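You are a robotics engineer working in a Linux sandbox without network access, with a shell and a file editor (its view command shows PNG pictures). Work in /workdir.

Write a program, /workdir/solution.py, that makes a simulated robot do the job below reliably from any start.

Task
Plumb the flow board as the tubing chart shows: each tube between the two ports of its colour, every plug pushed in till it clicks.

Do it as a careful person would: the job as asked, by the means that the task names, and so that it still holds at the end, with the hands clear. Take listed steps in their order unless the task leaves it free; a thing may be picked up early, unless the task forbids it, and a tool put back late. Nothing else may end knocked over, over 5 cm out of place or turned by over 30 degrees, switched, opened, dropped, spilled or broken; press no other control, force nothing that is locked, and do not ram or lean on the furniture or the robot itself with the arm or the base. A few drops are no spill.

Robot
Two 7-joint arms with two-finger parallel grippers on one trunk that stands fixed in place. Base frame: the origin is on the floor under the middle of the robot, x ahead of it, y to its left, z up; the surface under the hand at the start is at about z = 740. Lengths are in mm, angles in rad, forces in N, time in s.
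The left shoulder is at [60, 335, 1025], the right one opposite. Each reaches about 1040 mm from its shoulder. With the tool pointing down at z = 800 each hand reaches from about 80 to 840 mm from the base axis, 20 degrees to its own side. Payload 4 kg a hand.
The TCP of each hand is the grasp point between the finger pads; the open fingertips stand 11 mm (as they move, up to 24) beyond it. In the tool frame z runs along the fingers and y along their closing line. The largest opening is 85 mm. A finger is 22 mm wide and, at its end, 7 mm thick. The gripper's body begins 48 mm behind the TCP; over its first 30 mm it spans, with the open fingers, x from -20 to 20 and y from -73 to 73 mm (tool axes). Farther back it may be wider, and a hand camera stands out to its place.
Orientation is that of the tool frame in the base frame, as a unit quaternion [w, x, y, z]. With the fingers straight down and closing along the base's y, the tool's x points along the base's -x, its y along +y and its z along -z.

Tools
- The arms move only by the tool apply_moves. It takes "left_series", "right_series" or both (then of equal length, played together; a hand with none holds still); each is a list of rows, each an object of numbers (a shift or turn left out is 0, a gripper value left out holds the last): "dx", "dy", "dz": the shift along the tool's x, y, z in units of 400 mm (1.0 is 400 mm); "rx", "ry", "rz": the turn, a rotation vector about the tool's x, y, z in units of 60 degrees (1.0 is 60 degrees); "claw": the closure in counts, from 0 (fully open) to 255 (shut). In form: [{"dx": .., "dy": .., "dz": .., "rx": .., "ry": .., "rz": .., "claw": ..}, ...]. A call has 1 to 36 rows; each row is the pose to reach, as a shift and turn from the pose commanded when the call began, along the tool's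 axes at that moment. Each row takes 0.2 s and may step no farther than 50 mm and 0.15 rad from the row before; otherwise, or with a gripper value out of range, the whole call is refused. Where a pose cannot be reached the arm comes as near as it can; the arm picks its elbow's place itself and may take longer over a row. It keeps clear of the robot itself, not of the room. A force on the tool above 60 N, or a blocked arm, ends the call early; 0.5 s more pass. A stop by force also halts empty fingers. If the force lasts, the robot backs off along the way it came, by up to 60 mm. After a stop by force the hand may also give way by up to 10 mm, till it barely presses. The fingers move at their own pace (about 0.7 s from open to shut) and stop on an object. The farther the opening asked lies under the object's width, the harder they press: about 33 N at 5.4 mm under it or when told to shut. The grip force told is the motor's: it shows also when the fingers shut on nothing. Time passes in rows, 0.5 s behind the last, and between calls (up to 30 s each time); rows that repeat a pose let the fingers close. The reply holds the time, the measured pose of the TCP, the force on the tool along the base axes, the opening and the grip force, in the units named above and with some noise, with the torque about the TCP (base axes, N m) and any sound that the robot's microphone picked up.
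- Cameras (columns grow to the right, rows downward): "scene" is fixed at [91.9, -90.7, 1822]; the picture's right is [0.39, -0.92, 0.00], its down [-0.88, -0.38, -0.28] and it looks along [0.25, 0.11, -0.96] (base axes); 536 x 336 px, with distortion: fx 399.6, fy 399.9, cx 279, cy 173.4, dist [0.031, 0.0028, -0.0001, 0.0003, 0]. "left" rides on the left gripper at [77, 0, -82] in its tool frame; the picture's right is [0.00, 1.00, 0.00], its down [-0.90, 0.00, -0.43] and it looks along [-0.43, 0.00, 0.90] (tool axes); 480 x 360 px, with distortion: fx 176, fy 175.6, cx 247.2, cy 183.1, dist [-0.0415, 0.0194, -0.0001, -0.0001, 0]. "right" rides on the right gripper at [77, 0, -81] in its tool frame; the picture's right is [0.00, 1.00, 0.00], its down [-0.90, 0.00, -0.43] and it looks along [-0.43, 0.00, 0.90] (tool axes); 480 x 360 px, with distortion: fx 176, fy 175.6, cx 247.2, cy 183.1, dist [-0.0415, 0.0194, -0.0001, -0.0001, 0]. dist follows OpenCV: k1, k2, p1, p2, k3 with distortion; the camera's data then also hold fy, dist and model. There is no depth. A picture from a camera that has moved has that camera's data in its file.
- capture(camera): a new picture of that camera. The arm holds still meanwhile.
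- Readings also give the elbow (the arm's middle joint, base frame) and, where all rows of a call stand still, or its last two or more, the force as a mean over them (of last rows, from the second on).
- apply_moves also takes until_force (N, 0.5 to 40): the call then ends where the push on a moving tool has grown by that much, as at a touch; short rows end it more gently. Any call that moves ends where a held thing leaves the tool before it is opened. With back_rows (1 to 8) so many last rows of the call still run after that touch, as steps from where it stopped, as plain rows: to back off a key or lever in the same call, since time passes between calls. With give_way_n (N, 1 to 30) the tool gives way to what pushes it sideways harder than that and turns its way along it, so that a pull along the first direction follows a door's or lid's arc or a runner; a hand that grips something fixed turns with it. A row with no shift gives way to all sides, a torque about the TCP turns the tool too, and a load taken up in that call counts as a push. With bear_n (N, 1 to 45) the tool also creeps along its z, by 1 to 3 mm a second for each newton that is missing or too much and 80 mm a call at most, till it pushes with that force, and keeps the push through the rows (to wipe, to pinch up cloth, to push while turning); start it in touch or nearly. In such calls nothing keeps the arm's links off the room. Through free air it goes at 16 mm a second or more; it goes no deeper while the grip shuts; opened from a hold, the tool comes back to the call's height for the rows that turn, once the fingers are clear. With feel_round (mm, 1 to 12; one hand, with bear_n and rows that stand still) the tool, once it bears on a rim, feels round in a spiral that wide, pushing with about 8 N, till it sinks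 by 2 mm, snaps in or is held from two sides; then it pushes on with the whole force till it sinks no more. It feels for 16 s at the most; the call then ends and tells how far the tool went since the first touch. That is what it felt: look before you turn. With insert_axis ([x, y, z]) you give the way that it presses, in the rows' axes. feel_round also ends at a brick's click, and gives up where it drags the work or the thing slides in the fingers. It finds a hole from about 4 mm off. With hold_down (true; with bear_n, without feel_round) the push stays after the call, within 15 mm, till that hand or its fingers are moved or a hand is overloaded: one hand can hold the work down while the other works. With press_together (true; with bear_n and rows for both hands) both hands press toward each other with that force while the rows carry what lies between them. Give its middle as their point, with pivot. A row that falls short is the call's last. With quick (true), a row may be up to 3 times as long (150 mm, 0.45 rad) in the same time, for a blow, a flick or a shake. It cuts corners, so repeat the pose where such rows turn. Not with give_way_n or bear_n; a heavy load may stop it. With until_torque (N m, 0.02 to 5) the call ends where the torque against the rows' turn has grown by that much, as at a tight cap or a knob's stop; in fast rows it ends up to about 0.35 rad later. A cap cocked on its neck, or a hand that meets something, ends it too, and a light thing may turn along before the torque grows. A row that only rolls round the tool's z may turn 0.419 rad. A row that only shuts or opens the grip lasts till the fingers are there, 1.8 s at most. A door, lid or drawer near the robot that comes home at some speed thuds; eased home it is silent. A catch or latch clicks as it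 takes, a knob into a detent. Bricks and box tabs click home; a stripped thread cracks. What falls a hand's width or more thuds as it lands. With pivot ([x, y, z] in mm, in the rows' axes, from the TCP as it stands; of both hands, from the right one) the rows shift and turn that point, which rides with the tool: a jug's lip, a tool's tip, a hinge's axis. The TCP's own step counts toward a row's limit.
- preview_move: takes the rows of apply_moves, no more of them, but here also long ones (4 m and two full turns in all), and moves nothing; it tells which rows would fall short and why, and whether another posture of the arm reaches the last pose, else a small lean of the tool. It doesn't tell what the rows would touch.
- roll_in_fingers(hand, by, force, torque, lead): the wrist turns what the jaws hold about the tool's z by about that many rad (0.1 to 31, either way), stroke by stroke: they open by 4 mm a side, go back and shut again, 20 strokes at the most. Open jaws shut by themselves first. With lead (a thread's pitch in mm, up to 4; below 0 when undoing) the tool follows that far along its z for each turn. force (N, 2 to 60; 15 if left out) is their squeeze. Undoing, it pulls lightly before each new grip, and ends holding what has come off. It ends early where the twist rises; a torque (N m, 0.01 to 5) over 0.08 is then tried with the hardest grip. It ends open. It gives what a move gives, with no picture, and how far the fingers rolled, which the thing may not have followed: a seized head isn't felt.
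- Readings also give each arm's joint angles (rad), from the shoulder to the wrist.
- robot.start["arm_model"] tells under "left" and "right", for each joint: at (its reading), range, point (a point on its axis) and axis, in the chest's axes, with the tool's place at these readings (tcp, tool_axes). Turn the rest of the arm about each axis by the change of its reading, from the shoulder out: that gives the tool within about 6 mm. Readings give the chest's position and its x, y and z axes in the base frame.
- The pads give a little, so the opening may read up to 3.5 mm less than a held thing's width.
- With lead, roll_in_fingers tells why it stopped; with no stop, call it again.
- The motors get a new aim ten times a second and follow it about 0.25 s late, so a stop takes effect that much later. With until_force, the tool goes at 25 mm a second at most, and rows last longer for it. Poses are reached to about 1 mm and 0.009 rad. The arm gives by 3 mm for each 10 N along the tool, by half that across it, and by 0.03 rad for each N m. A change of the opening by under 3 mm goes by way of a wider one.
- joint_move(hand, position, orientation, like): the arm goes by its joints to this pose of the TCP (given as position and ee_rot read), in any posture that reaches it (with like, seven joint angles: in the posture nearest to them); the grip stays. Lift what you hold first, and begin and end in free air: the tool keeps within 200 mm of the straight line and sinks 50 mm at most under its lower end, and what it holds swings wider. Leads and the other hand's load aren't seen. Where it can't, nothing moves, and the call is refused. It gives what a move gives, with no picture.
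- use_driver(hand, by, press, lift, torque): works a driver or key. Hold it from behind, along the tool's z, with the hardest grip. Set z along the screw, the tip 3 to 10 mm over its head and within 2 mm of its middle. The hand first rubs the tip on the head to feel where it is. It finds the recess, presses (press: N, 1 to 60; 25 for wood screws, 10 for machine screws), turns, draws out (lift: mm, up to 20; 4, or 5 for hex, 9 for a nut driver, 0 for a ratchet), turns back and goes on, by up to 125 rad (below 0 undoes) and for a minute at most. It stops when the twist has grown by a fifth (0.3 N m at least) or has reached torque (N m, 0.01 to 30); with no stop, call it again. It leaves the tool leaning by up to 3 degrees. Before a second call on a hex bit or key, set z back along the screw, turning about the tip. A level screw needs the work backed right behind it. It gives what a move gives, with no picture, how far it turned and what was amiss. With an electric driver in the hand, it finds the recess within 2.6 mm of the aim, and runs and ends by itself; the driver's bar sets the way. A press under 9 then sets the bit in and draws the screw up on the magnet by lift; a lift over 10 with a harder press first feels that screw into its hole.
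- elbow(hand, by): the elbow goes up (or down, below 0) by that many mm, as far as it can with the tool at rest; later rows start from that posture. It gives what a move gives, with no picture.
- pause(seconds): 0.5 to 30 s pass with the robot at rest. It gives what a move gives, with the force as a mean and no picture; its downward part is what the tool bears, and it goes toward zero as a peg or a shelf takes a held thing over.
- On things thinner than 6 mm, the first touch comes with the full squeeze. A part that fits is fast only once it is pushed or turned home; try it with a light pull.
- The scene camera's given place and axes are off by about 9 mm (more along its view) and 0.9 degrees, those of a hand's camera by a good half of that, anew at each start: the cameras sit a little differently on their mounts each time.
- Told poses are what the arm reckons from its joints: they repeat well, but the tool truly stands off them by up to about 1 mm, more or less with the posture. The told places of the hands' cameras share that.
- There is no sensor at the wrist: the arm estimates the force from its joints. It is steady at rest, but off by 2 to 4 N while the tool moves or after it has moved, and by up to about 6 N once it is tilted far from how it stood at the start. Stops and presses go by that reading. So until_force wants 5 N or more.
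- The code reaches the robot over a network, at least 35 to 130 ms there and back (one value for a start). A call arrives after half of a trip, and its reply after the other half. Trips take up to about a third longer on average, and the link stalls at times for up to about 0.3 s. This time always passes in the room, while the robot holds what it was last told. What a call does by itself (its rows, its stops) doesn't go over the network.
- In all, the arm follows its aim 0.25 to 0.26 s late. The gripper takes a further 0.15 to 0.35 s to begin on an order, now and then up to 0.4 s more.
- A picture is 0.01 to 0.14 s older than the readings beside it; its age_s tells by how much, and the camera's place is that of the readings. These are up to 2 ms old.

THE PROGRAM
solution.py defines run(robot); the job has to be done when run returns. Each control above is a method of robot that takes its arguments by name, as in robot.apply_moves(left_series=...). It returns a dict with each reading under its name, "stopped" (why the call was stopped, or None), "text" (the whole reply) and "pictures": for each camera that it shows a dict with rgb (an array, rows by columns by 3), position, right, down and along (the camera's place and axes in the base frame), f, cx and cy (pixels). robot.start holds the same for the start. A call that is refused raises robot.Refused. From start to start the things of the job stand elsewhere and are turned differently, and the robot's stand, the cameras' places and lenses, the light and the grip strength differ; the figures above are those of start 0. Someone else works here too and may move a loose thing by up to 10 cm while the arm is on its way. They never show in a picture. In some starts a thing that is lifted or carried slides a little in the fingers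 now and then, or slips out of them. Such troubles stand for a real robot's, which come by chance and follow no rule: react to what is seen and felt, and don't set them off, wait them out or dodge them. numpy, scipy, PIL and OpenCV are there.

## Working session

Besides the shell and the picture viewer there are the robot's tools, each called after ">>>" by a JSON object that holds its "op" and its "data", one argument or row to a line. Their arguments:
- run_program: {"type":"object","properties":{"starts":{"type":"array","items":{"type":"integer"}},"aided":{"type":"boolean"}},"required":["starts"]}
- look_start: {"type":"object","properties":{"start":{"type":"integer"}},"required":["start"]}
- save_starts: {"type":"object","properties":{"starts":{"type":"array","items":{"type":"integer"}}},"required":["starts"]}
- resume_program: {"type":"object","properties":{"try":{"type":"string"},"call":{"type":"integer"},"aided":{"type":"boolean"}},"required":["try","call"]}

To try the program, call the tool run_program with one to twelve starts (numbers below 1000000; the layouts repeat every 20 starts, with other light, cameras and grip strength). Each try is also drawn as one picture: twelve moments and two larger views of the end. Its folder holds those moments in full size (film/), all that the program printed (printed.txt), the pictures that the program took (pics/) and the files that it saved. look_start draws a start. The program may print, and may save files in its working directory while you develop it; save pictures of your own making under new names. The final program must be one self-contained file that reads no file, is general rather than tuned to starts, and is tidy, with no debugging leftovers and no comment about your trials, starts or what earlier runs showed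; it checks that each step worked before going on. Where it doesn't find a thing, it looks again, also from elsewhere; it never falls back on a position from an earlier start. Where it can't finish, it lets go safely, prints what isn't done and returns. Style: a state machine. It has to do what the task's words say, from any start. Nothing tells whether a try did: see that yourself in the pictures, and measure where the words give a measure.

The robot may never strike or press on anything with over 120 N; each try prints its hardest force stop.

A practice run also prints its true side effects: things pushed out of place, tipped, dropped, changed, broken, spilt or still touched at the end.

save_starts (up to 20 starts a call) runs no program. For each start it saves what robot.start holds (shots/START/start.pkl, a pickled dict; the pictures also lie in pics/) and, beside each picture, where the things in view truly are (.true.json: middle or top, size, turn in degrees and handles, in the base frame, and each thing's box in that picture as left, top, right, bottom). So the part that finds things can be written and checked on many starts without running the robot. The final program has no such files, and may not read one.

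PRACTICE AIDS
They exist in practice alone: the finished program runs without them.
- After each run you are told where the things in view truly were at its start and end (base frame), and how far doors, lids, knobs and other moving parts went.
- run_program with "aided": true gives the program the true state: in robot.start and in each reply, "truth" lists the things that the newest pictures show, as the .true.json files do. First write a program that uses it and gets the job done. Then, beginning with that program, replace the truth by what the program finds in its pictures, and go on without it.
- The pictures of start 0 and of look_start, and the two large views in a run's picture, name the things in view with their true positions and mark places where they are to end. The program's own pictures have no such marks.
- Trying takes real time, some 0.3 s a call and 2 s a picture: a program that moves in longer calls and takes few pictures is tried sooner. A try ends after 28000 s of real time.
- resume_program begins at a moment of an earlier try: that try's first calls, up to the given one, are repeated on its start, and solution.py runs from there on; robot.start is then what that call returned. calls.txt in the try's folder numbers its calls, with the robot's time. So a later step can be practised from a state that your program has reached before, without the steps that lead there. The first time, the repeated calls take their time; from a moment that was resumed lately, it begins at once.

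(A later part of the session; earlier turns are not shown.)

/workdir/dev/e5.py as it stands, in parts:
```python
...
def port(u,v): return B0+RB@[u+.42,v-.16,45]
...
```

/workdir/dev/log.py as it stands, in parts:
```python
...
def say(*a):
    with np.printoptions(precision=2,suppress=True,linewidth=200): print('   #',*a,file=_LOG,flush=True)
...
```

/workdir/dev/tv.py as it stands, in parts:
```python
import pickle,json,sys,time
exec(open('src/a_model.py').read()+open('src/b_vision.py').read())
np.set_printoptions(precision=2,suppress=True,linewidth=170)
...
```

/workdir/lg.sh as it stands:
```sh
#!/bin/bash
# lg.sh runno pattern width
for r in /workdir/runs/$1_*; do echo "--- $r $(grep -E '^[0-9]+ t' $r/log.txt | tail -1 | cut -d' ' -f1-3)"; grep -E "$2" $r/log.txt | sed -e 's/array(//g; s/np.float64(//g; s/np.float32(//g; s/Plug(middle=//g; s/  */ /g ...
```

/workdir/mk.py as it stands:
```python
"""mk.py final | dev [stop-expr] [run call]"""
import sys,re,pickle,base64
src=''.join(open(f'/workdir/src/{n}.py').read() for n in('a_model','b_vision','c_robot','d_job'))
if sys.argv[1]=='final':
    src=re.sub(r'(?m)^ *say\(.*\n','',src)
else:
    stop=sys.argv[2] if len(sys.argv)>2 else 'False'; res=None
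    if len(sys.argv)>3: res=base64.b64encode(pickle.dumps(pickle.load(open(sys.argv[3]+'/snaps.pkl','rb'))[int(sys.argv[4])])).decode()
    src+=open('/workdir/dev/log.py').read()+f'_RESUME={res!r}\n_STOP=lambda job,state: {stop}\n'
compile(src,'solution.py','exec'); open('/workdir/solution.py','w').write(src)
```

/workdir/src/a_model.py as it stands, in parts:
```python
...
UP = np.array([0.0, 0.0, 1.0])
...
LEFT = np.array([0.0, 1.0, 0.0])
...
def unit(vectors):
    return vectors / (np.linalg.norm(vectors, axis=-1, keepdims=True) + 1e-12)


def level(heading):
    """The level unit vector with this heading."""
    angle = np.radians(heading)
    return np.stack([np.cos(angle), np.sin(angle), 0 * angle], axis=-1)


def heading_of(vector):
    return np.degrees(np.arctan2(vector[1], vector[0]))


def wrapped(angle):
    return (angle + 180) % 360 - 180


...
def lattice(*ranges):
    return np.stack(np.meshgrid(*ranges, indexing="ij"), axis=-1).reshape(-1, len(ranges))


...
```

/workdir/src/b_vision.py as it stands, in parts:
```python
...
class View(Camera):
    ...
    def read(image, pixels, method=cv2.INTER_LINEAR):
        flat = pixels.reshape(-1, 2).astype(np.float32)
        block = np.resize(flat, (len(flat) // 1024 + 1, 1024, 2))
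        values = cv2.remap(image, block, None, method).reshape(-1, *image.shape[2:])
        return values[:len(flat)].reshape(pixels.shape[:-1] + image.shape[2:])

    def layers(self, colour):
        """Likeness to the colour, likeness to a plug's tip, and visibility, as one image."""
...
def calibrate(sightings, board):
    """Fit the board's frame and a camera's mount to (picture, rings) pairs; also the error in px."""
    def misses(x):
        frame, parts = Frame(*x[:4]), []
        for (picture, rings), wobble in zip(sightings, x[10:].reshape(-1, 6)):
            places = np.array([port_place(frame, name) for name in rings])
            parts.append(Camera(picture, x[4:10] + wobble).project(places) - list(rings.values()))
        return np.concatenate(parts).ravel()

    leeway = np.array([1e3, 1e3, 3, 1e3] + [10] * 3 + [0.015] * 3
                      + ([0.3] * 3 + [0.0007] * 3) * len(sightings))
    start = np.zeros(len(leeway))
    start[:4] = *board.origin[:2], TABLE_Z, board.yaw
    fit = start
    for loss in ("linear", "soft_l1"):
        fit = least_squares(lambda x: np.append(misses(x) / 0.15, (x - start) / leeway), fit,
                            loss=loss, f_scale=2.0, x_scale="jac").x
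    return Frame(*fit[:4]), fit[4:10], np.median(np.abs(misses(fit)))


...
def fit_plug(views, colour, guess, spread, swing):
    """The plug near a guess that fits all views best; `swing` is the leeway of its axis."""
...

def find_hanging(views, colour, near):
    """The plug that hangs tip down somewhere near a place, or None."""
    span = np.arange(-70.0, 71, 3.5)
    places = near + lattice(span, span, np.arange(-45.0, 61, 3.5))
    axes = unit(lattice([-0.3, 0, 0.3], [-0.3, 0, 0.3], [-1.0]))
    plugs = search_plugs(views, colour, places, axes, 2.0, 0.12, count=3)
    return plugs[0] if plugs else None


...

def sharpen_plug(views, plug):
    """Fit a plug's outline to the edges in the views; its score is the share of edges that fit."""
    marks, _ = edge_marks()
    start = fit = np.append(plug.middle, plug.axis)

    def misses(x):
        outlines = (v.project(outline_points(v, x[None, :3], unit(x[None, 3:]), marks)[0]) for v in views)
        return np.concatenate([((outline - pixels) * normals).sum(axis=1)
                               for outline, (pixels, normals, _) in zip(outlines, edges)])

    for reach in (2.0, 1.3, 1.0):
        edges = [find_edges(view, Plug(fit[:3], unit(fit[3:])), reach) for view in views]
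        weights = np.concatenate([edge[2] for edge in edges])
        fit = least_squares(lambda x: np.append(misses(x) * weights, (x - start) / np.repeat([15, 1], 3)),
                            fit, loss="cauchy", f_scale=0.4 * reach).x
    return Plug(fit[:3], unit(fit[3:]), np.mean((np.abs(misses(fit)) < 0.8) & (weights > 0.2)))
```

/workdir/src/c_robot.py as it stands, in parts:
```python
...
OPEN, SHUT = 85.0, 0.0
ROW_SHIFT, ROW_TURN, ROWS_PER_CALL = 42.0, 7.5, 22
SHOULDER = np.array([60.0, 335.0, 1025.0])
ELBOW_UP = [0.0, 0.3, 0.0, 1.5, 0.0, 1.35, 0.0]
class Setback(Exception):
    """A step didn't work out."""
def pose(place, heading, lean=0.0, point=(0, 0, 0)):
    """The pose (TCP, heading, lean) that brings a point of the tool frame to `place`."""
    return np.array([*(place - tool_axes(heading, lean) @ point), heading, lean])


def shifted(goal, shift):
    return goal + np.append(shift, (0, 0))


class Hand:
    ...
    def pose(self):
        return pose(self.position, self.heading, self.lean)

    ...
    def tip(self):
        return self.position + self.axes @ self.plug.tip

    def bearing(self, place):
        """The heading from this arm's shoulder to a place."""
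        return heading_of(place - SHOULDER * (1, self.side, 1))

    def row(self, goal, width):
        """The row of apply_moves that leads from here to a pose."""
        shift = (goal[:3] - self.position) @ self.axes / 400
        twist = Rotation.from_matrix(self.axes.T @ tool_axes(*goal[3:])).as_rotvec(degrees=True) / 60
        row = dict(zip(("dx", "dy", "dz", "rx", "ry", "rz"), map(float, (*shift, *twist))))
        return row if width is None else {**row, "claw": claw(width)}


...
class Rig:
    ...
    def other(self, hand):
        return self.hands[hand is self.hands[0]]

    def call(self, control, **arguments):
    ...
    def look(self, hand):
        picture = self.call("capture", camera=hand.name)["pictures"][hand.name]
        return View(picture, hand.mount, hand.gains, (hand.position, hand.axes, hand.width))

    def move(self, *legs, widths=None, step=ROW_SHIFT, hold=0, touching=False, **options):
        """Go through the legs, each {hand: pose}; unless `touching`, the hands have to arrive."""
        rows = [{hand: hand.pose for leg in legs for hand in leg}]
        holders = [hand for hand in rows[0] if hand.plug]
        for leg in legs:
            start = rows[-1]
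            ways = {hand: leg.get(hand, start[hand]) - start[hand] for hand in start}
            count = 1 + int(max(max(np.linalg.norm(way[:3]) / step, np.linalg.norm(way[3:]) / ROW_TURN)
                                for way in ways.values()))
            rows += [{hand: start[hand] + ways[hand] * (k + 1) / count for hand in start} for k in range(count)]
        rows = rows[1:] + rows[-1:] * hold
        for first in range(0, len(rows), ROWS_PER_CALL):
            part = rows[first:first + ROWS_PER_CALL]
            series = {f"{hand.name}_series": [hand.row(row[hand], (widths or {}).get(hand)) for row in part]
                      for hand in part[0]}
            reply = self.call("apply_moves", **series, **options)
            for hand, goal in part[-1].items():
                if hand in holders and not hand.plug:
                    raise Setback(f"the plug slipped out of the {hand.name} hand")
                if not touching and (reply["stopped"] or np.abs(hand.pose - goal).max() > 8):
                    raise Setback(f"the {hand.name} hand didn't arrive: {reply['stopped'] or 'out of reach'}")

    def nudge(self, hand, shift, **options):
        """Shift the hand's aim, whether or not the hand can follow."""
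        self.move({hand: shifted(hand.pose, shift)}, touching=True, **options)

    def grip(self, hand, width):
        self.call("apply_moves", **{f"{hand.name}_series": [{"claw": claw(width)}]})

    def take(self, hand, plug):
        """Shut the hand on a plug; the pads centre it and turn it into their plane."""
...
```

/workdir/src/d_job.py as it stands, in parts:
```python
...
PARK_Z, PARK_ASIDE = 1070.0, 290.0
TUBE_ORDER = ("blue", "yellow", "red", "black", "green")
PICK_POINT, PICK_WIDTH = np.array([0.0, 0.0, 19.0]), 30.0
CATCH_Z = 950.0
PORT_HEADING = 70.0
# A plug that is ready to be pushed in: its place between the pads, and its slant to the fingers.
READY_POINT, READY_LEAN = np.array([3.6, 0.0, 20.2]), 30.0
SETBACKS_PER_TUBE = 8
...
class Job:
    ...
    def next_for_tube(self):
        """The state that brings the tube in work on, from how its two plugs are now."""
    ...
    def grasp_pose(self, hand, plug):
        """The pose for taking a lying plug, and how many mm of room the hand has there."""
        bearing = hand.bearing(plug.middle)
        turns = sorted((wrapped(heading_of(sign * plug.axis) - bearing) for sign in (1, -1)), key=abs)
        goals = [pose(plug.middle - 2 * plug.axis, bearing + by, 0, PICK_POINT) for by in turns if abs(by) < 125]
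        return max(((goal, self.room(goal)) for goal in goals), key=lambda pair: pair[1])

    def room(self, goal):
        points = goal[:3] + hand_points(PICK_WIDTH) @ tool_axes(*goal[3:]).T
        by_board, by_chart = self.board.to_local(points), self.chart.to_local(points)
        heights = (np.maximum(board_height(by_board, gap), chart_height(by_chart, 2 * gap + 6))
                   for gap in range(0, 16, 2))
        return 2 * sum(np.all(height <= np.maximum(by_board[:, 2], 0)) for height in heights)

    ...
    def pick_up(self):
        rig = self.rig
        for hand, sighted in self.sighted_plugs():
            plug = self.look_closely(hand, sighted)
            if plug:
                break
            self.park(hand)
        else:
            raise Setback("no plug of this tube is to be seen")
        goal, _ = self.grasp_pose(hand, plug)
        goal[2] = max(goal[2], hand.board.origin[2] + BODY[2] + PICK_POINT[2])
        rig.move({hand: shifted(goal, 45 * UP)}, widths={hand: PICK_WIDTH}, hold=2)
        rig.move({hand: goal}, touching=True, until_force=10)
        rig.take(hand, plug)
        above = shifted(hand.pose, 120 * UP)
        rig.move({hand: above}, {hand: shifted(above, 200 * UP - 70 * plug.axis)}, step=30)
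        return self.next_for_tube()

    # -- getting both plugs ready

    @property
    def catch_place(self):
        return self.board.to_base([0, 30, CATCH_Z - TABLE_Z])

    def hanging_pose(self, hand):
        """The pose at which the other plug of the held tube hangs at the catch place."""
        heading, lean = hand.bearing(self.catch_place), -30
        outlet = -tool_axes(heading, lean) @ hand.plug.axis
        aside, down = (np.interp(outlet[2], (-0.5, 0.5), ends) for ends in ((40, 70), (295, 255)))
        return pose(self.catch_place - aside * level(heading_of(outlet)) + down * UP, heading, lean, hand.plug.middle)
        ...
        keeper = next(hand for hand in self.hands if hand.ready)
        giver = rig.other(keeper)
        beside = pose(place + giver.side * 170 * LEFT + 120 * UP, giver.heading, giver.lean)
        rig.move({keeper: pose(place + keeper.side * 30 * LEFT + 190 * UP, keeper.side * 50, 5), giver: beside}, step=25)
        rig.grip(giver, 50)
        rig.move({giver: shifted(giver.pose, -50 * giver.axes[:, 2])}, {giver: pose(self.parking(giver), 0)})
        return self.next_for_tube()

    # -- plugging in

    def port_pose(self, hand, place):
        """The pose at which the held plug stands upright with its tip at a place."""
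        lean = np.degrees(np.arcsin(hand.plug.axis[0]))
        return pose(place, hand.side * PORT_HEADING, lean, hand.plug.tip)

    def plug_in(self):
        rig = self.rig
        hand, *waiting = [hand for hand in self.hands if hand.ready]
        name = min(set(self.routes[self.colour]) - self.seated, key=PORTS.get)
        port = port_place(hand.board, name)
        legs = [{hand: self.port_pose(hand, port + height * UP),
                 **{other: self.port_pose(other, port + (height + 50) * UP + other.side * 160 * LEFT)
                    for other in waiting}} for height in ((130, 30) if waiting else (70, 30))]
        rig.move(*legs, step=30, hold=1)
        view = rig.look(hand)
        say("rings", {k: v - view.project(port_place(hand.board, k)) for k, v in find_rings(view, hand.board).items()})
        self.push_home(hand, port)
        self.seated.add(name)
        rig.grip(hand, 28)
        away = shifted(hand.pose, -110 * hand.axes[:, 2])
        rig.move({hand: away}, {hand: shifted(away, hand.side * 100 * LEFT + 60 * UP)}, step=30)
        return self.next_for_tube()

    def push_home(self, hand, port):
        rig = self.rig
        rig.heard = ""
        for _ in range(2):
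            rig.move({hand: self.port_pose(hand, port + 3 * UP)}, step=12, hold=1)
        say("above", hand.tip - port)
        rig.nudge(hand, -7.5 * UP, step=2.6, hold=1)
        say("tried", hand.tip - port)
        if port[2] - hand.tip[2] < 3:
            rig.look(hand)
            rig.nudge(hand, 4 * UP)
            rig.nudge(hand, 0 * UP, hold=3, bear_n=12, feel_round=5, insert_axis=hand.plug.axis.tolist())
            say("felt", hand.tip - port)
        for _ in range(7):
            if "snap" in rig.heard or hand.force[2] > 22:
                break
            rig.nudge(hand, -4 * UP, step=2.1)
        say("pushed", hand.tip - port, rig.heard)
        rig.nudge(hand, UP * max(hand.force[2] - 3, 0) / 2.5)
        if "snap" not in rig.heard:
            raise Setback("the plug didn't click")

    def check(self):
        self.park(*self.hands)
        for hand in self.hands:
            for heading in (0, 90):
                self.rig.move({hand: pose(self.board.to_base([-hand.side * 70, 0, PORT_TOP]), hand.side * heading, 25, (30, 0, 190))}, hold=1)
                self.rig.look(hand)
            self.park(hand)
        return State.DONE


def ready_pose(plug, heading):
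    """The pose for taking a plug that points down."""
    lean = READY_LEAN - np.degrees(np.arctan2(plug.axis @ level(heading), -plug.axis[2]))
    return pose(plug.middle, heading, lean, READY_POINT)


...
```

View /workdir/v/a.png

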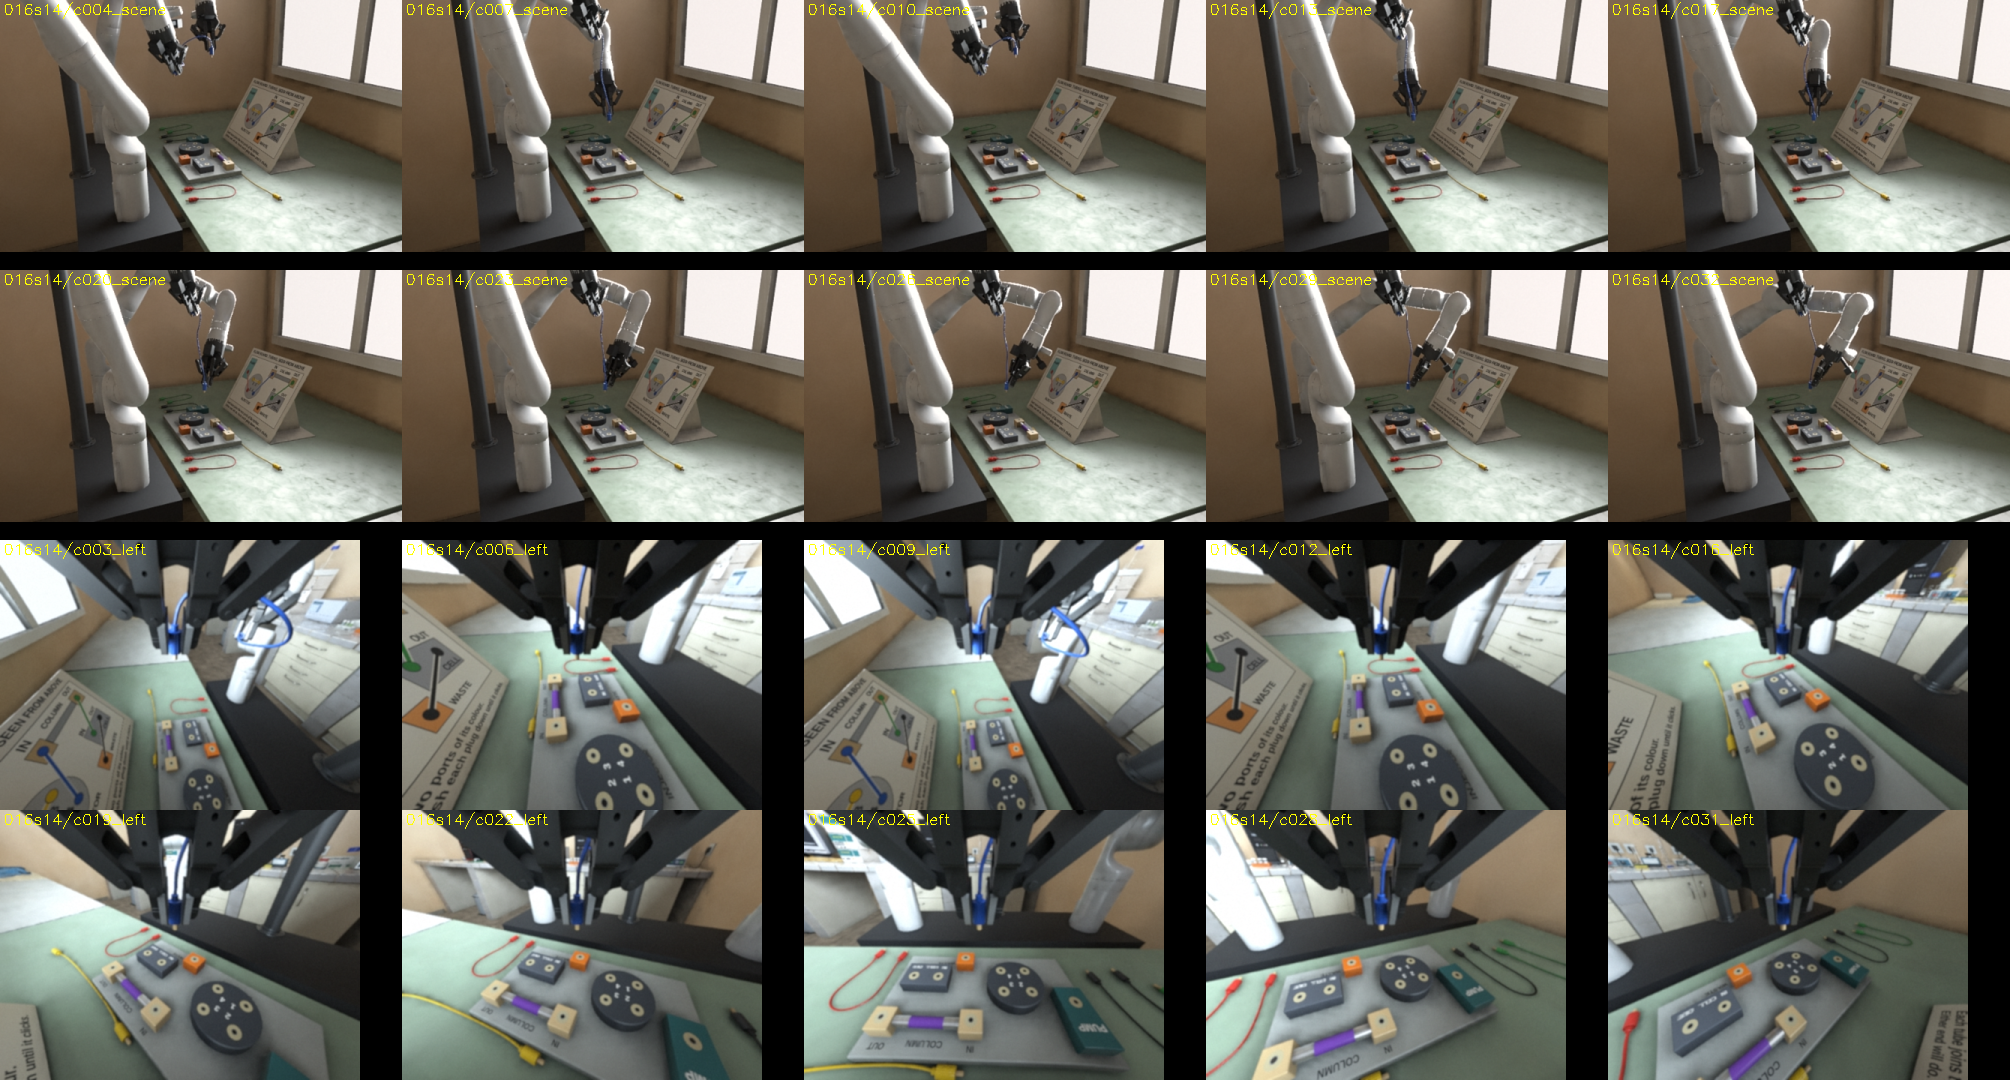

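```bash
cd /workdir; python - <<'E'
s=open('src/c_robot.py').read()
s=s.replace('''        rows = rows[1:] + rows[-1:] * hold
''','''        if holders and not touching:
            padded = rows[:1] * (SWING_ROWS - 1) + rows + rows[-1:] * (SWING_ROWS - 1)
            rows = [{hand: np.mean([row[hand] for row in padded[k:k + SWING_ROWS]], axis=0) for hand in rows[0]}
                    for k in range(len(rows) + SWING_ROWS - 1)]
        rows = rows[1:] + rows[-1:] * hold
''')
s=s.replace('''SHOULDER =''','''SWING_ROWS = 5  # a hanging tube's period; moves that are smoothed over it don't set it swinging
SHOULDER =''')
open('src/c_robot.py','w').write(s)

s=open('src/b_vision.py').read()
s=s.replace('''def sharpen_plug(views, plug):
    """Fit a plug's outline to the edges in the views; its score is the share of edges that fit."""''','''def sharpen_plug(views, plug, leeway=(15, 15, 15, 1, 1, 1)):
    """Fit a plug's outline to the edges in the views; its score is the share of edges that fit."""''')
s=s.replace("(x - start) / np.repeat([15, 1], 3))","(x - start) / leeway)")
s=s.replace('''def find_hanging(''','''def stirred(before, after, colour):
    """Whether something of this colour has moved between two pictures from one place."""
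    change = cv2.blur(after.layers(colour)[..., 0] - before.layers(colour)[..., 0], (2, 5))
    say("stirred", np.sum(np.abs(change) > 0.45))
    return np.sum(np.abs(change) > 0.45) > 12


def find_hanging(''')
s=s.replace("axes = unit(lattice([-0.3, 0, 0.3], [-0.3, 0, 0.3], [-1.0]))","axes = unit(lattice(*[[-0.9, -0.35, 0, 0.35, 0.9]] * 2, [-1.0]))")
open('src/b_vision.py','w').write(s)

s=open('src/d_job.py').read()
s=s.replace("CATCH_Z = 950.0","CATCH_Z = 925.0\nCARRY_STEP, PAIR_STEP = 26.0, 13.0")
s=s.replace("np.array([3.6, 0.0, 20.2]), 30.0","np.array([4.0, 0.0, 20.2]), 34.0")
a=s.index('        bearing = hand.bearing(plug.middle)'); b=s.index('    def room')
s=s[:a]+'''        bearing = hand.bearing(plug.middle)
        heading = bearing + np.clip(wrapped(heading_of(-plug.axis) - bearing), -160, 160)
        goal = pose(plug.middle - 2 * plug.axis, heading, 0, PICK_POINT)
        return goal, self.room(goal)

'''+s[b:]
s=s.replace("200 * UP - 70 * plug.axis)}, step=30)","200 * UP - 50 * plug.axis)}, step=CARRY_STEP)")
a=s.index('    @property\n    def catch_place'); b=s.index('    # -- plugging in')
s=s[:a]+'''    def catch_place(self, holder):
        return np.array([np.clip(self.board.origin[0] + 20, 385, 460), holder.side * 50, CATCH_Z])

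    def hanging_pose(self, hand):
        """The pose at which the held tube arches toward the other hand, down to the catch place."""
        heading = hand.side * (60 if hand.ready else -60)
        outlet = level(heading + 180 * hand.ready)
        return pose(self.catch_place(hand) - 52 * outlet + 278 * UP, heading, -25, hand.plug.middle)

    def wait_till_still(self, hand):
        """A view of the hanging tube at rest."""
        view = self.rig.look(hand)
        for seconds in (0.7, 2.2, 0.7, 4.2, 0.7, 6.2, 0.7, 8.2, 0.7):
            self.rig.call("pause", seconds=seconds)
            before, view = view, self.rig.look(hand)
            if not stirred(before, view, self.colour):
                break
        return view

    def sight_hanging(self, hand, place):
        lookouts = [pose(place + 65 * level(heading) + 15 * UP, heading, 30, READY_POINT)
                    for heading in hand.side * np.array([50, 105])]
        self.rig.move({hand: shifted(lookouts[0], hand.side * 80 * LEFT)}, {hand: lookouts[0]},
                      widths={hand: OPEN}, hold=3)
        views = [self.wait_till_still(hand)]
        self.rig.move({hand: lookouts[1]}, hold=1)
        views.append(self.rig.look(hand))
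        plug = find_hanging(views, self.colour, place)
        say("hanging", plug, place)
        if not plug or plug.score < 0.3:
            raise Setback("the hanging plug isn't to be seen")
        return sharpen_plug(views, plug), views

    def catch(self):
        rig = self.rig
        holder = next(hand for hand in self.hands if hand.plug)
        hand, high = rig.other(holder), self.hanging_pose(holder)
        rig.move({holder: pose(np.append(holder.position[:2], high[2]), *high[3:])}, {holder: high}, step=CARRY_STEP)
        place = self.catch_place(holder)
        for heading, slant in ((90 if holder.ready else 65, 0), (100, 7), (45, 7)):
            plug, views = self.sight_hanging(hand, place)
            say("sharp", plug)
            goal = ready_pose(plug, hand.side * heading, slant)
            outside = shifted(goal, 40 * level(goal[3]))
            rig.move({hand: outside}, {hand: goal}, widths={hand: 45}, step=20, hold=1)
            view = rig.look(hand)
            now = fit_plug([view], self.colour, plug, (5, 5, 0), 0.03)
            say("now", now)
            now = sharpen_plug([view], now, (15, 15, 0.1, 0.05, 0.05, 0.05))
            say("now", now, np.linalg.norm(now.middle - plug.middle))
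            if np.linalg.norm(now.middle - plug.middle) < 3.5:
                break
            rig.move({hand: outside})
            place = plug.middle
        else:
            raise Setback("the hanging plug doesn't stay between the fingers")
        plug = sharpen_plug(views + [view], plug)
        say("final", plug)
        rig.move({hand: ready_pose(plug, goal[3], slant)}, widths={hand: 28}, hold=1)
        rig.take(hand, plug)
        say("held", hand.plug)
        hand.ready = True
        rig.look(hand)
        return self.next_for_tube()

    def swap(self):
        """The hand with the ready plug goes up, and the other lets its plug hang."""
        rig = self.rig
        keeper = next(hand for hand in self.hands if hand.ready)
        giver = rig.other(keeper)
        low = self.catch_place(keeper) + giver.side * 40 * LEFT + 42 * UP
        rig.move({keeper: self.hanging_pose(keeper), giver: pose(low, giver.heading, -35, giver.plug.middle)},
                 step=PAIR_STEP)
        rig.grip(giver, 50)
        away = shifted(giver.pose, -50 * giver.axes[:, 2])
        rig.move({giver: away}, {giver: shifted(away, giver.side * 90 * LEFT)}, step=CARRY_STEP)
        return self.next_for_tube()

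'''+s[b:]
s=s.replace("rig.move(*legs, step=30, hold=1)","rig.move(*legs, step=PAIR_STEP, hold=1)")
s=s.replace('''def ready_pose(plug, heading):''','''def ready_pose(plug, heading, slant=0.0):''').replace("lean = READY_LEAN - np","lean = READY_LEAN + slant - np")
a=s.index('        say("above"'); b=s.index('    def check')
s=s[:a]+'''        say("above", hand.tip - port)
        if not self.press(hand, port):
            rig.look(hand)
            rig.move({hand: self.port_pose(hand, port + 3 * UP)})
            rig.nudge(hand, 0 * UP, hold=3, bear_n=12, feel_round=5, insert_axis=hand.plug.axis.tolist())
            say("felt", hand.tip - port)
            if not self.press(hand, port):
                raise Setback("the plug didn't click")

    def press(self, hand, port):
        """Push the plug down till it clicks or doesn't yield, and ease off. Did it click?"""
        rig, aim = self.rig, hand.position[2]
        while "snap" not in rig.heard and port[2] - hand.tip[2] < 18:
            if hand.position[2] - aim > (10 if port[2] - hand.tip[2] > 3.5 else 4.5):
                break
            rig.nudge(hand, -4 * UP, step=2.1)
            aim -= 4
            say("press", hand.tip - port, hand.position[2] - aim, hand.force)
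        say("pushed", hand.tip - port, rig.heard)
        rig.nudge(hand, max(hand.position[2] - aim - 1, 0) * UP)
        return "snap" in rig.heard

'''+s[b:]
s=s.replace('("blue", "yellow", "red", "black", "green")','("yellow", "red", "black", "green", "blue")')
open('src/d_job.py','w').write(s)
E
python mk.py dev
```

```text
(no output)
```

>>> {"op": "run_program", "data": {
  "starts": [3,14,16,12,0,5],
  "aided": true
}}

```text
start 3: the program ran to its end; ended at 143 s after 89 calls; force stops 0; side effects: flow yellow tube b is still touched; picture: runs/017_start3/film.png
truly, at the start (base frame, mm): red tube middle [410.0, -332.0, 743.0]; red tube plug middle [312.0, -330.0, 747.0], turned 107.0 degrees; red tube plug middle [333.0, -392.0, 747.0], turned 106.0 degrees; yellow tube middle [472.0, -330.0, 743.0]; yellow tube plug middle [486.0, -173.0, 747.0], turned -8.0 degrees; yellow tube plug middle [456.0, -488.0, 747.0], turned -4.0 degrees; blue tube middle [452.0, -465.0, 746.0]; blue tube plug middle [400.0, -421.0, 747.0], turned 89.0 degrees; blue tube plug middle [401.0, -487.0, 747.0], turned 88.0 degrees; green tube middle [447.0, 288.0, 743.0]; green tube plug middle [364.0, 340.0, 747.0], turned 76.0 degrees; green tube plug middle [350.0, 275.0, 747.0], turned 76.0 degrees; black tube middle [443.0, 189.0, 743.0]; black tube plug middle [346.0, 198.0, 747.0], turned 102.0 degrees; black tube plug middle [362.0, 134.0, 747.0], turned 103.0 degrees; flow board middle [335.0, -108.0, 762.0], turned -95.0 degrees
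truly, at the end (base frame, mm): red tube middle [410.0, -332.0, 743.0]; red tube plug middle [312.0, -330.0, 747.0], turned 107.0 degrees; red tube plug middle [333.0, -392.0, 747.0], turned 106.0 degrees; yellow tube middle [388.0, 49.0, 1100.0]; yellow tube plug middle [388.0, 51.0, 952.0], turned -127.0 degrees; yellow tube plug middle [411.0, 96.0, 1202.0], turned 47.0 degrees; blue tube middle [452.0, -438.0, 745.0]; blue tube plug middle [399.0, -417.0, 747.0], turned 114.0 degrees; blue tube plug middle [400.0, -483.0, 747.0], turned -61.0 degrees; green tube middle [447.0, 288.0, 743.0]; green tube plug middle [364.0, 340.0, 747.0], turned 76.0 degrees; green tube plug middle [350.0, 275.0, 747.0], turned 76.0 degrees; black tube middle [443.0, 189.0, 743.0]; black tube plug middle [346.0, 198.0, 747.0], turned 102.0 degrees; black tube plug middle [362.0, 134.0, 747.0], turned 103.0 degrees; flow board middle [335.0, -108.0, 762.0], turned -95.0 degrees
catch (yellow): the hanging plug doesn't stay between the fingers

start 14: the program ran to its end; ended at 196 s after 124 calls; force stops 0; side effects: none; picture: runs/017_start14/film.png
truly, at the start (base frame, mm): red tube middle [329.0, -314.0, 742.0]; red tube plug middle [243.0, -271.0, 747.0], turned 83.0 degrees; red tube plug middle [235.0, -336.0, 747.0], turned 83.0 degrees; yellow tube middle [498.0, -268.0, 743.0]; yellow tube plug middle [491.0, -110.0, 747.0], turned -3.0 degrees; yellow tube plug middle [504.0, -426.0, 747.0], turned -89.0 degrees; blue tube middle [491.0, -329.0, 744.0]; blue tube plug middle [397.0, -304.0, 747.0], turned -92.0 degrees; blue tube plug middle [402.0, -370.0, 747.0], turned -72.0 degrees; green tube middle [425.0, 362.0, 743.0]; green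 tube plug middle [328.0, 365.0, 747.0], turned 106.0 degrees; green tube plug middle [348.0, 302.0, 747.0], turned 106.0 degrees; black tube middle [400.0, 224.0, 743.0]; black tube plug middle [306.0, 249.0, 747.0], turned 93.0 degrees; black tube plug middle [311.0, 183.0, 747.0], turned 93.0 degrees; tubing chart middle [646.0, -66.0, 873.0], turned -92.0 degrees
truly, at the end (base frame, mm): red tube middle [329.0, -315.0, 742.0]; red tube plug middle [243.0, -271.0, 747.0], turned 83.0 degrees; red tube plug middle [235.0, -336.0, 747.0], turned 83.0 degrees; yellow tube middle [359.0, -39.0, 865.0]; yellow tube plug middle [375.0, 14.0, 795.0], turned 68.0 degrees; yellow tube plug middle [374.0, -31.0, 795.0], turned -159.0 degrees; blue tube middle [488.0, -325.0, 743.0]; blue tube plug middle [396.0, -303.0, 747.0], turned -79.0 degrees; blue tube plug middle [398.0, -368.0, 747.0], turned -69.0 degrees; green tube middle [425.0, 362.0, 743.0]; green tube plug middle [328.0, 365.0, 747.0], turned 106.0 degrees; green tube plug middle [348.0, 302.0, 747.0], turned 106.0 degrees; black tube middle [400.0, 224.0, 743.0]; black tube plug middle [306.0, 249.0, 747.0], turned 93.0 degrees; black tube plug middle [311.0, 183.0, 747.0], turned 93.0 degrees; flow board middle [360.0, -62.0, 762.0], turned -91.0 degrees
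pick_up (red): the right hand didn't arrive: out of reach

start 16: the program ran to its end; ended at 80 s after 44 calls; force stops 0; side effects: flow yellow tube b is still touched; picture: runs/017_start16/film.png
truly, at the start (base frame, mm): red tube middle [517.0, -343.0, 743.0]; red tube plug middle [420.0, -350.0, 747.0], turned 111.0 degrees; red tube plug middle [446.0, -410.0, 747.0], turned 111.0 degrees; yellow tube middle [620.0, -378.0, 743.0]; yellow tube plug middle [593.0, -223.0, 747.0], turned 7.0 degrees; yellow tube plug middle [648.0, -534.0, 747.0], turned -173.0 degrees; blue tube middle [481.0, -487.0, 743.0]; blue tube plug middle [383.0, -482.0, 747.0], turned 105.0 degrees; blue tube plug middle [402.0, -546.0, 747.0], turned 105.0 degrees; green tube middle [508.0, 294.0, 743.0]; green tube plug middle [411.0, 284.0, 747.0], turned 113.0 degrees; green tube plug middle [439.0, 224.0, 747.0], turned 113.0 degrees; black tube middle [444.0, 95.0, 743.0]; black tube plug middle [387.0, 174.0, 747.0], turned 52.0 degrees; black tube plug middle [350.0, 120.0, 747.0], turned 57.0 degrees; flow board middle [455.0, -110.0, 763.0], turned -93.0 degrees
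truly, at the end (base frame, mm): red tube middle [517.0, -343.0, 743.0]; red tube plug middle [420.0, -350.0, 747.0], turned 111.0 degrees; red tube plug middle [446.0, -410.0, 747.0], turned 111.0 degrees; yellow tube middle [637.0, -408.0, 989.0]; yellow tube plug middle [632.0, -368.0, 836.0], turned 87.0 degrees; yellow tube plug middle [639.0, -481.0, 1106.0], turned -75.0 degrees; blue tube middle [481.0, -487.0, 743.0]; blue tube plug middle [383.0, -482.0, 747.0], turned 105.0 degrees; blue tube plug middle [402.0, -546.0, 747.0], turned 105.0 degrees; green tube middle [508.0, 294.0, 743.0]; green tube plug middle [411.0, 284.0, 747.0], turned 113.0 degrees; green tube plug middle [439.0, 224.0, 747.0], turned 113.0 degrees; black tube middle [444.0, 95.0, 743.0]; black tube plug middle [387.0, 174.0, 747.0], turned 52.0 degrees; black tube plug middle [350.0, 120.0, 747.0], turned 57.0 degrees; flow board middle [455.0, -110.0, 763.0], turned -93.0 degrees
catch (yellow): the right hand didn't arrive: out of reach

start 12: the program ran to its end; ended at 141 s after 90 calls; force stops 0; side effects: flow yellow tube b is still touched; picture: runs/017_start12/film.png
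truly, at the start (base frame, mm): red tube middle [535.0, -188.0, 743.0]; red tube plug middle [437.0, -179.0, 747.0], turned 103.0 degrees; red tube plug middle [454.0, -243.0, 747.0], turned 103.0 degrees; yellow tube middle [579.0, -250.0, 743.0]; yellow tube plug middle [627.0, -100.0, 747.0], turned -21.0 degrees; yellow tube plug middle [531.0, -401.0, 747.0], turned 156.0 degrees; blue tube middle [636.0, -306.0, 745.0]; blue tube plug middle [550.0, -267.0, 747.0], turned 84.0 degrees; blue tube plug middle [541.0, -321.0, 748.0], turned 169.0 degrees; green tube middle [640.0, 383.0, 743.0]; green tube plug middle [572.0, 453.0, 747.0], turned 62.0 degrees; green tube plug middle [543.0, 394.0, 747.0], turned 62.0 degrees; black tube middle [520.0, 263.0, 743.0]; black tube plug middle [448.0, 330.0, 747.0], turned 64.0 degrees; black tube plug middle [422.0, 269.0, 747.0], turned 65.0 degrees; flow board middle [479.0, 36.0, 762.0], turned -87.0 degrees
truly, at the end (base frame, mm): red tube middle [534.0, -186.0, 743.0]; red tube plug middle [437.0, -179.0, 747.0], turned 103.0 degrees; red tube plug middle [454.0, -243.0, 747.0], turned 103.0 degrees; yellow tube middle [463.0, 48.0, 1099.0]; yellow tube plug middle [463.0, 49.0, 952.0], turned -134.0 degrees; yellow tube plug middle [486.0, 95.0, 1202.0], turned 50.0 degrees; blue tube middle [647.0, -238.0, 747.0]; blue tube plug middle [563.0, -206.0, 750.0], turned 90.0 degrees; blue tube plug middle [569.0, -267.0, 747.0], turned -59.0 degrees; green tube middle [640.0, 383.0, 743.0]; green tube plug middle [572.0, 453.0, 747.0], turned 62.0 degrees; green tube plug middle [543.0, 394.0, 747.0], turned 62.0 degrees; black tube middle [520.0, 263.0, 743.0]; black tube plug middle [448.0, 330.0,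 747.0], turned 64.0 degrees; black tube plug middle [422.0, 269.0, 747.0], turned 65.0 degrees; flow board middle [479.0, 36.0, 762.0], turned -87.0 degrees
catch (yellow): the hanging plug doesn't stay between the fingers

start 0: the program ran to its end; ended at 396 s after 259 calls; force stops 0; side effects: flow black tube b is still touched; picture: runs/017_start0/film.png
truly, at the start (base frame, mm): red tube middle [447.0, -254.0, 743.0]; red tube plug middle [359.0, -200.0, 747.0], turned 69.0 degrees; red tube plug middle [364.0, -244.0, 747.0], turned 137.0 degrees; yellow tube middle [515.0, -214.0, 743.0]; yellow tube plug middle [484.0, -60.0, 747.0], turned 8.0 degrees; yellow tube plug middle [546.0, -369.0, 747.0], turned -172.0 degrees; blue tube middle [442.0, -314.0, 743.0]; blue tube plug middle [345.0, -321.0, 747.0], turned 111.0 degrees; blue tube plug middle [369.0, -378.0, 747.0], turned 109.0 degrees; green tube middle [369.0, 415.0, 743.0]; green tube plug middle [282.0, 458.0, 747.0], turned 82.0 degrees; green tube plug middle [274.0, 392.0, 747.0], turned 82.0 degrees; black tube middle [392.0, 268.0, 743.0]; black tube plug middle [318.0, 332.0, 747.0], turned 67.0 degrees; black tube plug middle [294.0, 271.0, 747.0], turned 67.0 degrees; flow board middle [330.0, 41.0, 762.0], turned -90.0 degrees
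truly, at the end (base frame, mm): red tube middle [318.0, 145.0, 883.0]; red tube plug middle [298.0, 118.0, 796.0], turned -72.0 degrees; red tube plug middle [361.0, 181.0, 795.0], turned 15.0 degrees; yellow tube middle [302.0, 94.0, 818.0]; yellow tube plug middle [344.0, 118.0, 795.0], turned 67.0 degrees; yellow tube plug middle [343.0, 72.0, 795.0], turned -162.0 degrees; blue tube middle [432.0, -195.0, 746.0]; blue tube plug middle [422.0, -271.0, 747.0], turned 145.0 degrees; blue tube plug middle [402.0, -291.0, 747.0], turned 179.0 degrees; green tube middle [369.0, 415.0, 743.0]; green tube plug middle [282.0, 458.0, 747.0], turned 82.0 degrees; green tube plug middle [274.0, 392.0, 747.0], turned 82.0 degrees; black tube middle [419.0, -59.0, 1093.0]; black tube plug middle [418.0, -50.0, 927.0], turned 33.0 degrees; black tube plug middle [411.0, -96.0, 1202.0], turned -69.0 degrees; flow board middle [330.0, 41.0, 762.0], turned -90.0 degrees
catch (black): the hanging plug doesn't stay between the fingers

start 5: the program ran to its end; ended at 266 s after 171 calls; force stops 0; side effects: flow red tube b is still touched; picture: runs/017_start5/film.png
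truly, at the start (base frame, mm): red tube middle [510.0, -291.0, 743.0]; red tube plug middle [439.0, -224.0, 747.0], turned 64.0 degrees; red tube plug middle [413.0, -284.0, 747.0], turned 65.0 degrees; yellow tube middle [635.0, -298.0, 744.0]; yellow tube plug middle [648.0, -140.0, 747.0], turned -8.0 degrees; yellow tube plug middle [624.0, -455.0, 747.0], turned -107.0 degrees; blue tube middle [634.0, -349.0, 743.0]; blue tube plug middle [538.0, -320.0, 747.0], turned 92.0 degrees; blue tube plug middle [546.0, -391.0, 747.0], turned 93.0 degrees; green tube middle [563.0, 444.0, 743.0]; green tube plug middle [466.0, 430.0, 747.0], turned 116.0 degrees; green tube plug middle [497.0, 372.0, 747.0], turned 116.0 degrees; black tube middle [615.0, 306.0, 743.0]; black tube plug middle [517.0, 297.0, 747.0], turned 113.0 degrees; black tube plug middle [545.0, 237.0, 747.0], turned 113.0 degrees; flow board middle [486.0, 8.0, 762.0], turned -87.0 degrees
truly, at the end (base frame, mm): red tube middle [450.0, 54.0, 1088.0]; red tube plug middle [454.0, 52.0, 924.0], turned -130.0 degrees; red tube plug middle [486.0, 94.0, 1203.0], turned 30.0 degrees; yellow tube middle [481.0, 32.0, 863.0]; yellow tube plug middle [495.0, 86.0, 795.0], turned 63.0 degrees; yellow tube plug middle [497.0, 40.0, 795.0], turned -157.0 degrees; blue tube middle [581.0, -300.0, 743.0]; blue tube plug middle [471.0, -308.0, 747.0], turned -68.0 degrees; blue tube plug middle [543.0, -394.0, 747.0], turned 131.0 degrees; green tube middle [563.0, 444.0, 743.0]; green tube plug middle [466.0, 430.0, 747.0], turned 116.0 degrees; green tube plug middle [497.0, 372.0, 747.0], turned 116.0 degrees; black tube middle [615.0, 306.0, 743.0]; black tube plug middle [517.0, 297.0, 747.0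], turned 113.0 degrees; black tube plug middle [545.0, 237.0, 747.0], turned 113.0 degrees; flow board middle [486.0, 8.0, 762.0], turned -87.0 degrees
catch (red): the hanging plug doesn't stay between the fingers
```

```bash
cd /workdir; ./lg.sh 017 '!!|felt|pushed'
```

```text
--- /workdir/runs/017_start0 259 t395.9 r623
 # pushed [ 0.29 -0.27 -1.04] 
 # felt [-0.98 -3.76 -6.53]
 # pushed [ -0.82 -3.62 -10.2 ] snap
 # pushed [-0.73 -0.55 -8.59] snap
 # pushed [ 0.31 -0.65 -10.08] snap
 # pushed [-1.07 0.17 -9.11] snap
!! catch (black): the hanging plug doesn't stay between the fingers
--- /workdir/runs/017_start12 90 t141.1 r183
!! catch (yellow): the hanging plug doesn't stay between the fingers
--- /workdir/runs/017_start14 124 t195.8 r286
 # pushed [-0.14 -0.45 -2.94] 
 # felt [-2.85 -5.06 -8.53]
 # pushed [ -3.04 -4.95 -12.4 ] snap
 # pushed [-0.62 0.12 -9.54] snap
!! pick_up (red): the right hand didn't arrive: out of reach
--- /workdir/runs/017_start16 44 t80.0 r78
!! catch (yellow): the right hand didn't arrive: out of reach
--- /workdir/runs/017_start3 89 t142.7 r185
!! catch (yellow): the hanging plug doesn't stay between the fingers
--- /workdir/runs/017_start5 171 t265.9 r412
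 # pushed [ -0.26 -1.16 -10.26] snap
 # pushed [ 0.85 -0.75 -8.54] snap
!! catch (red): the hanging plug doesn't stay between the fingers
```

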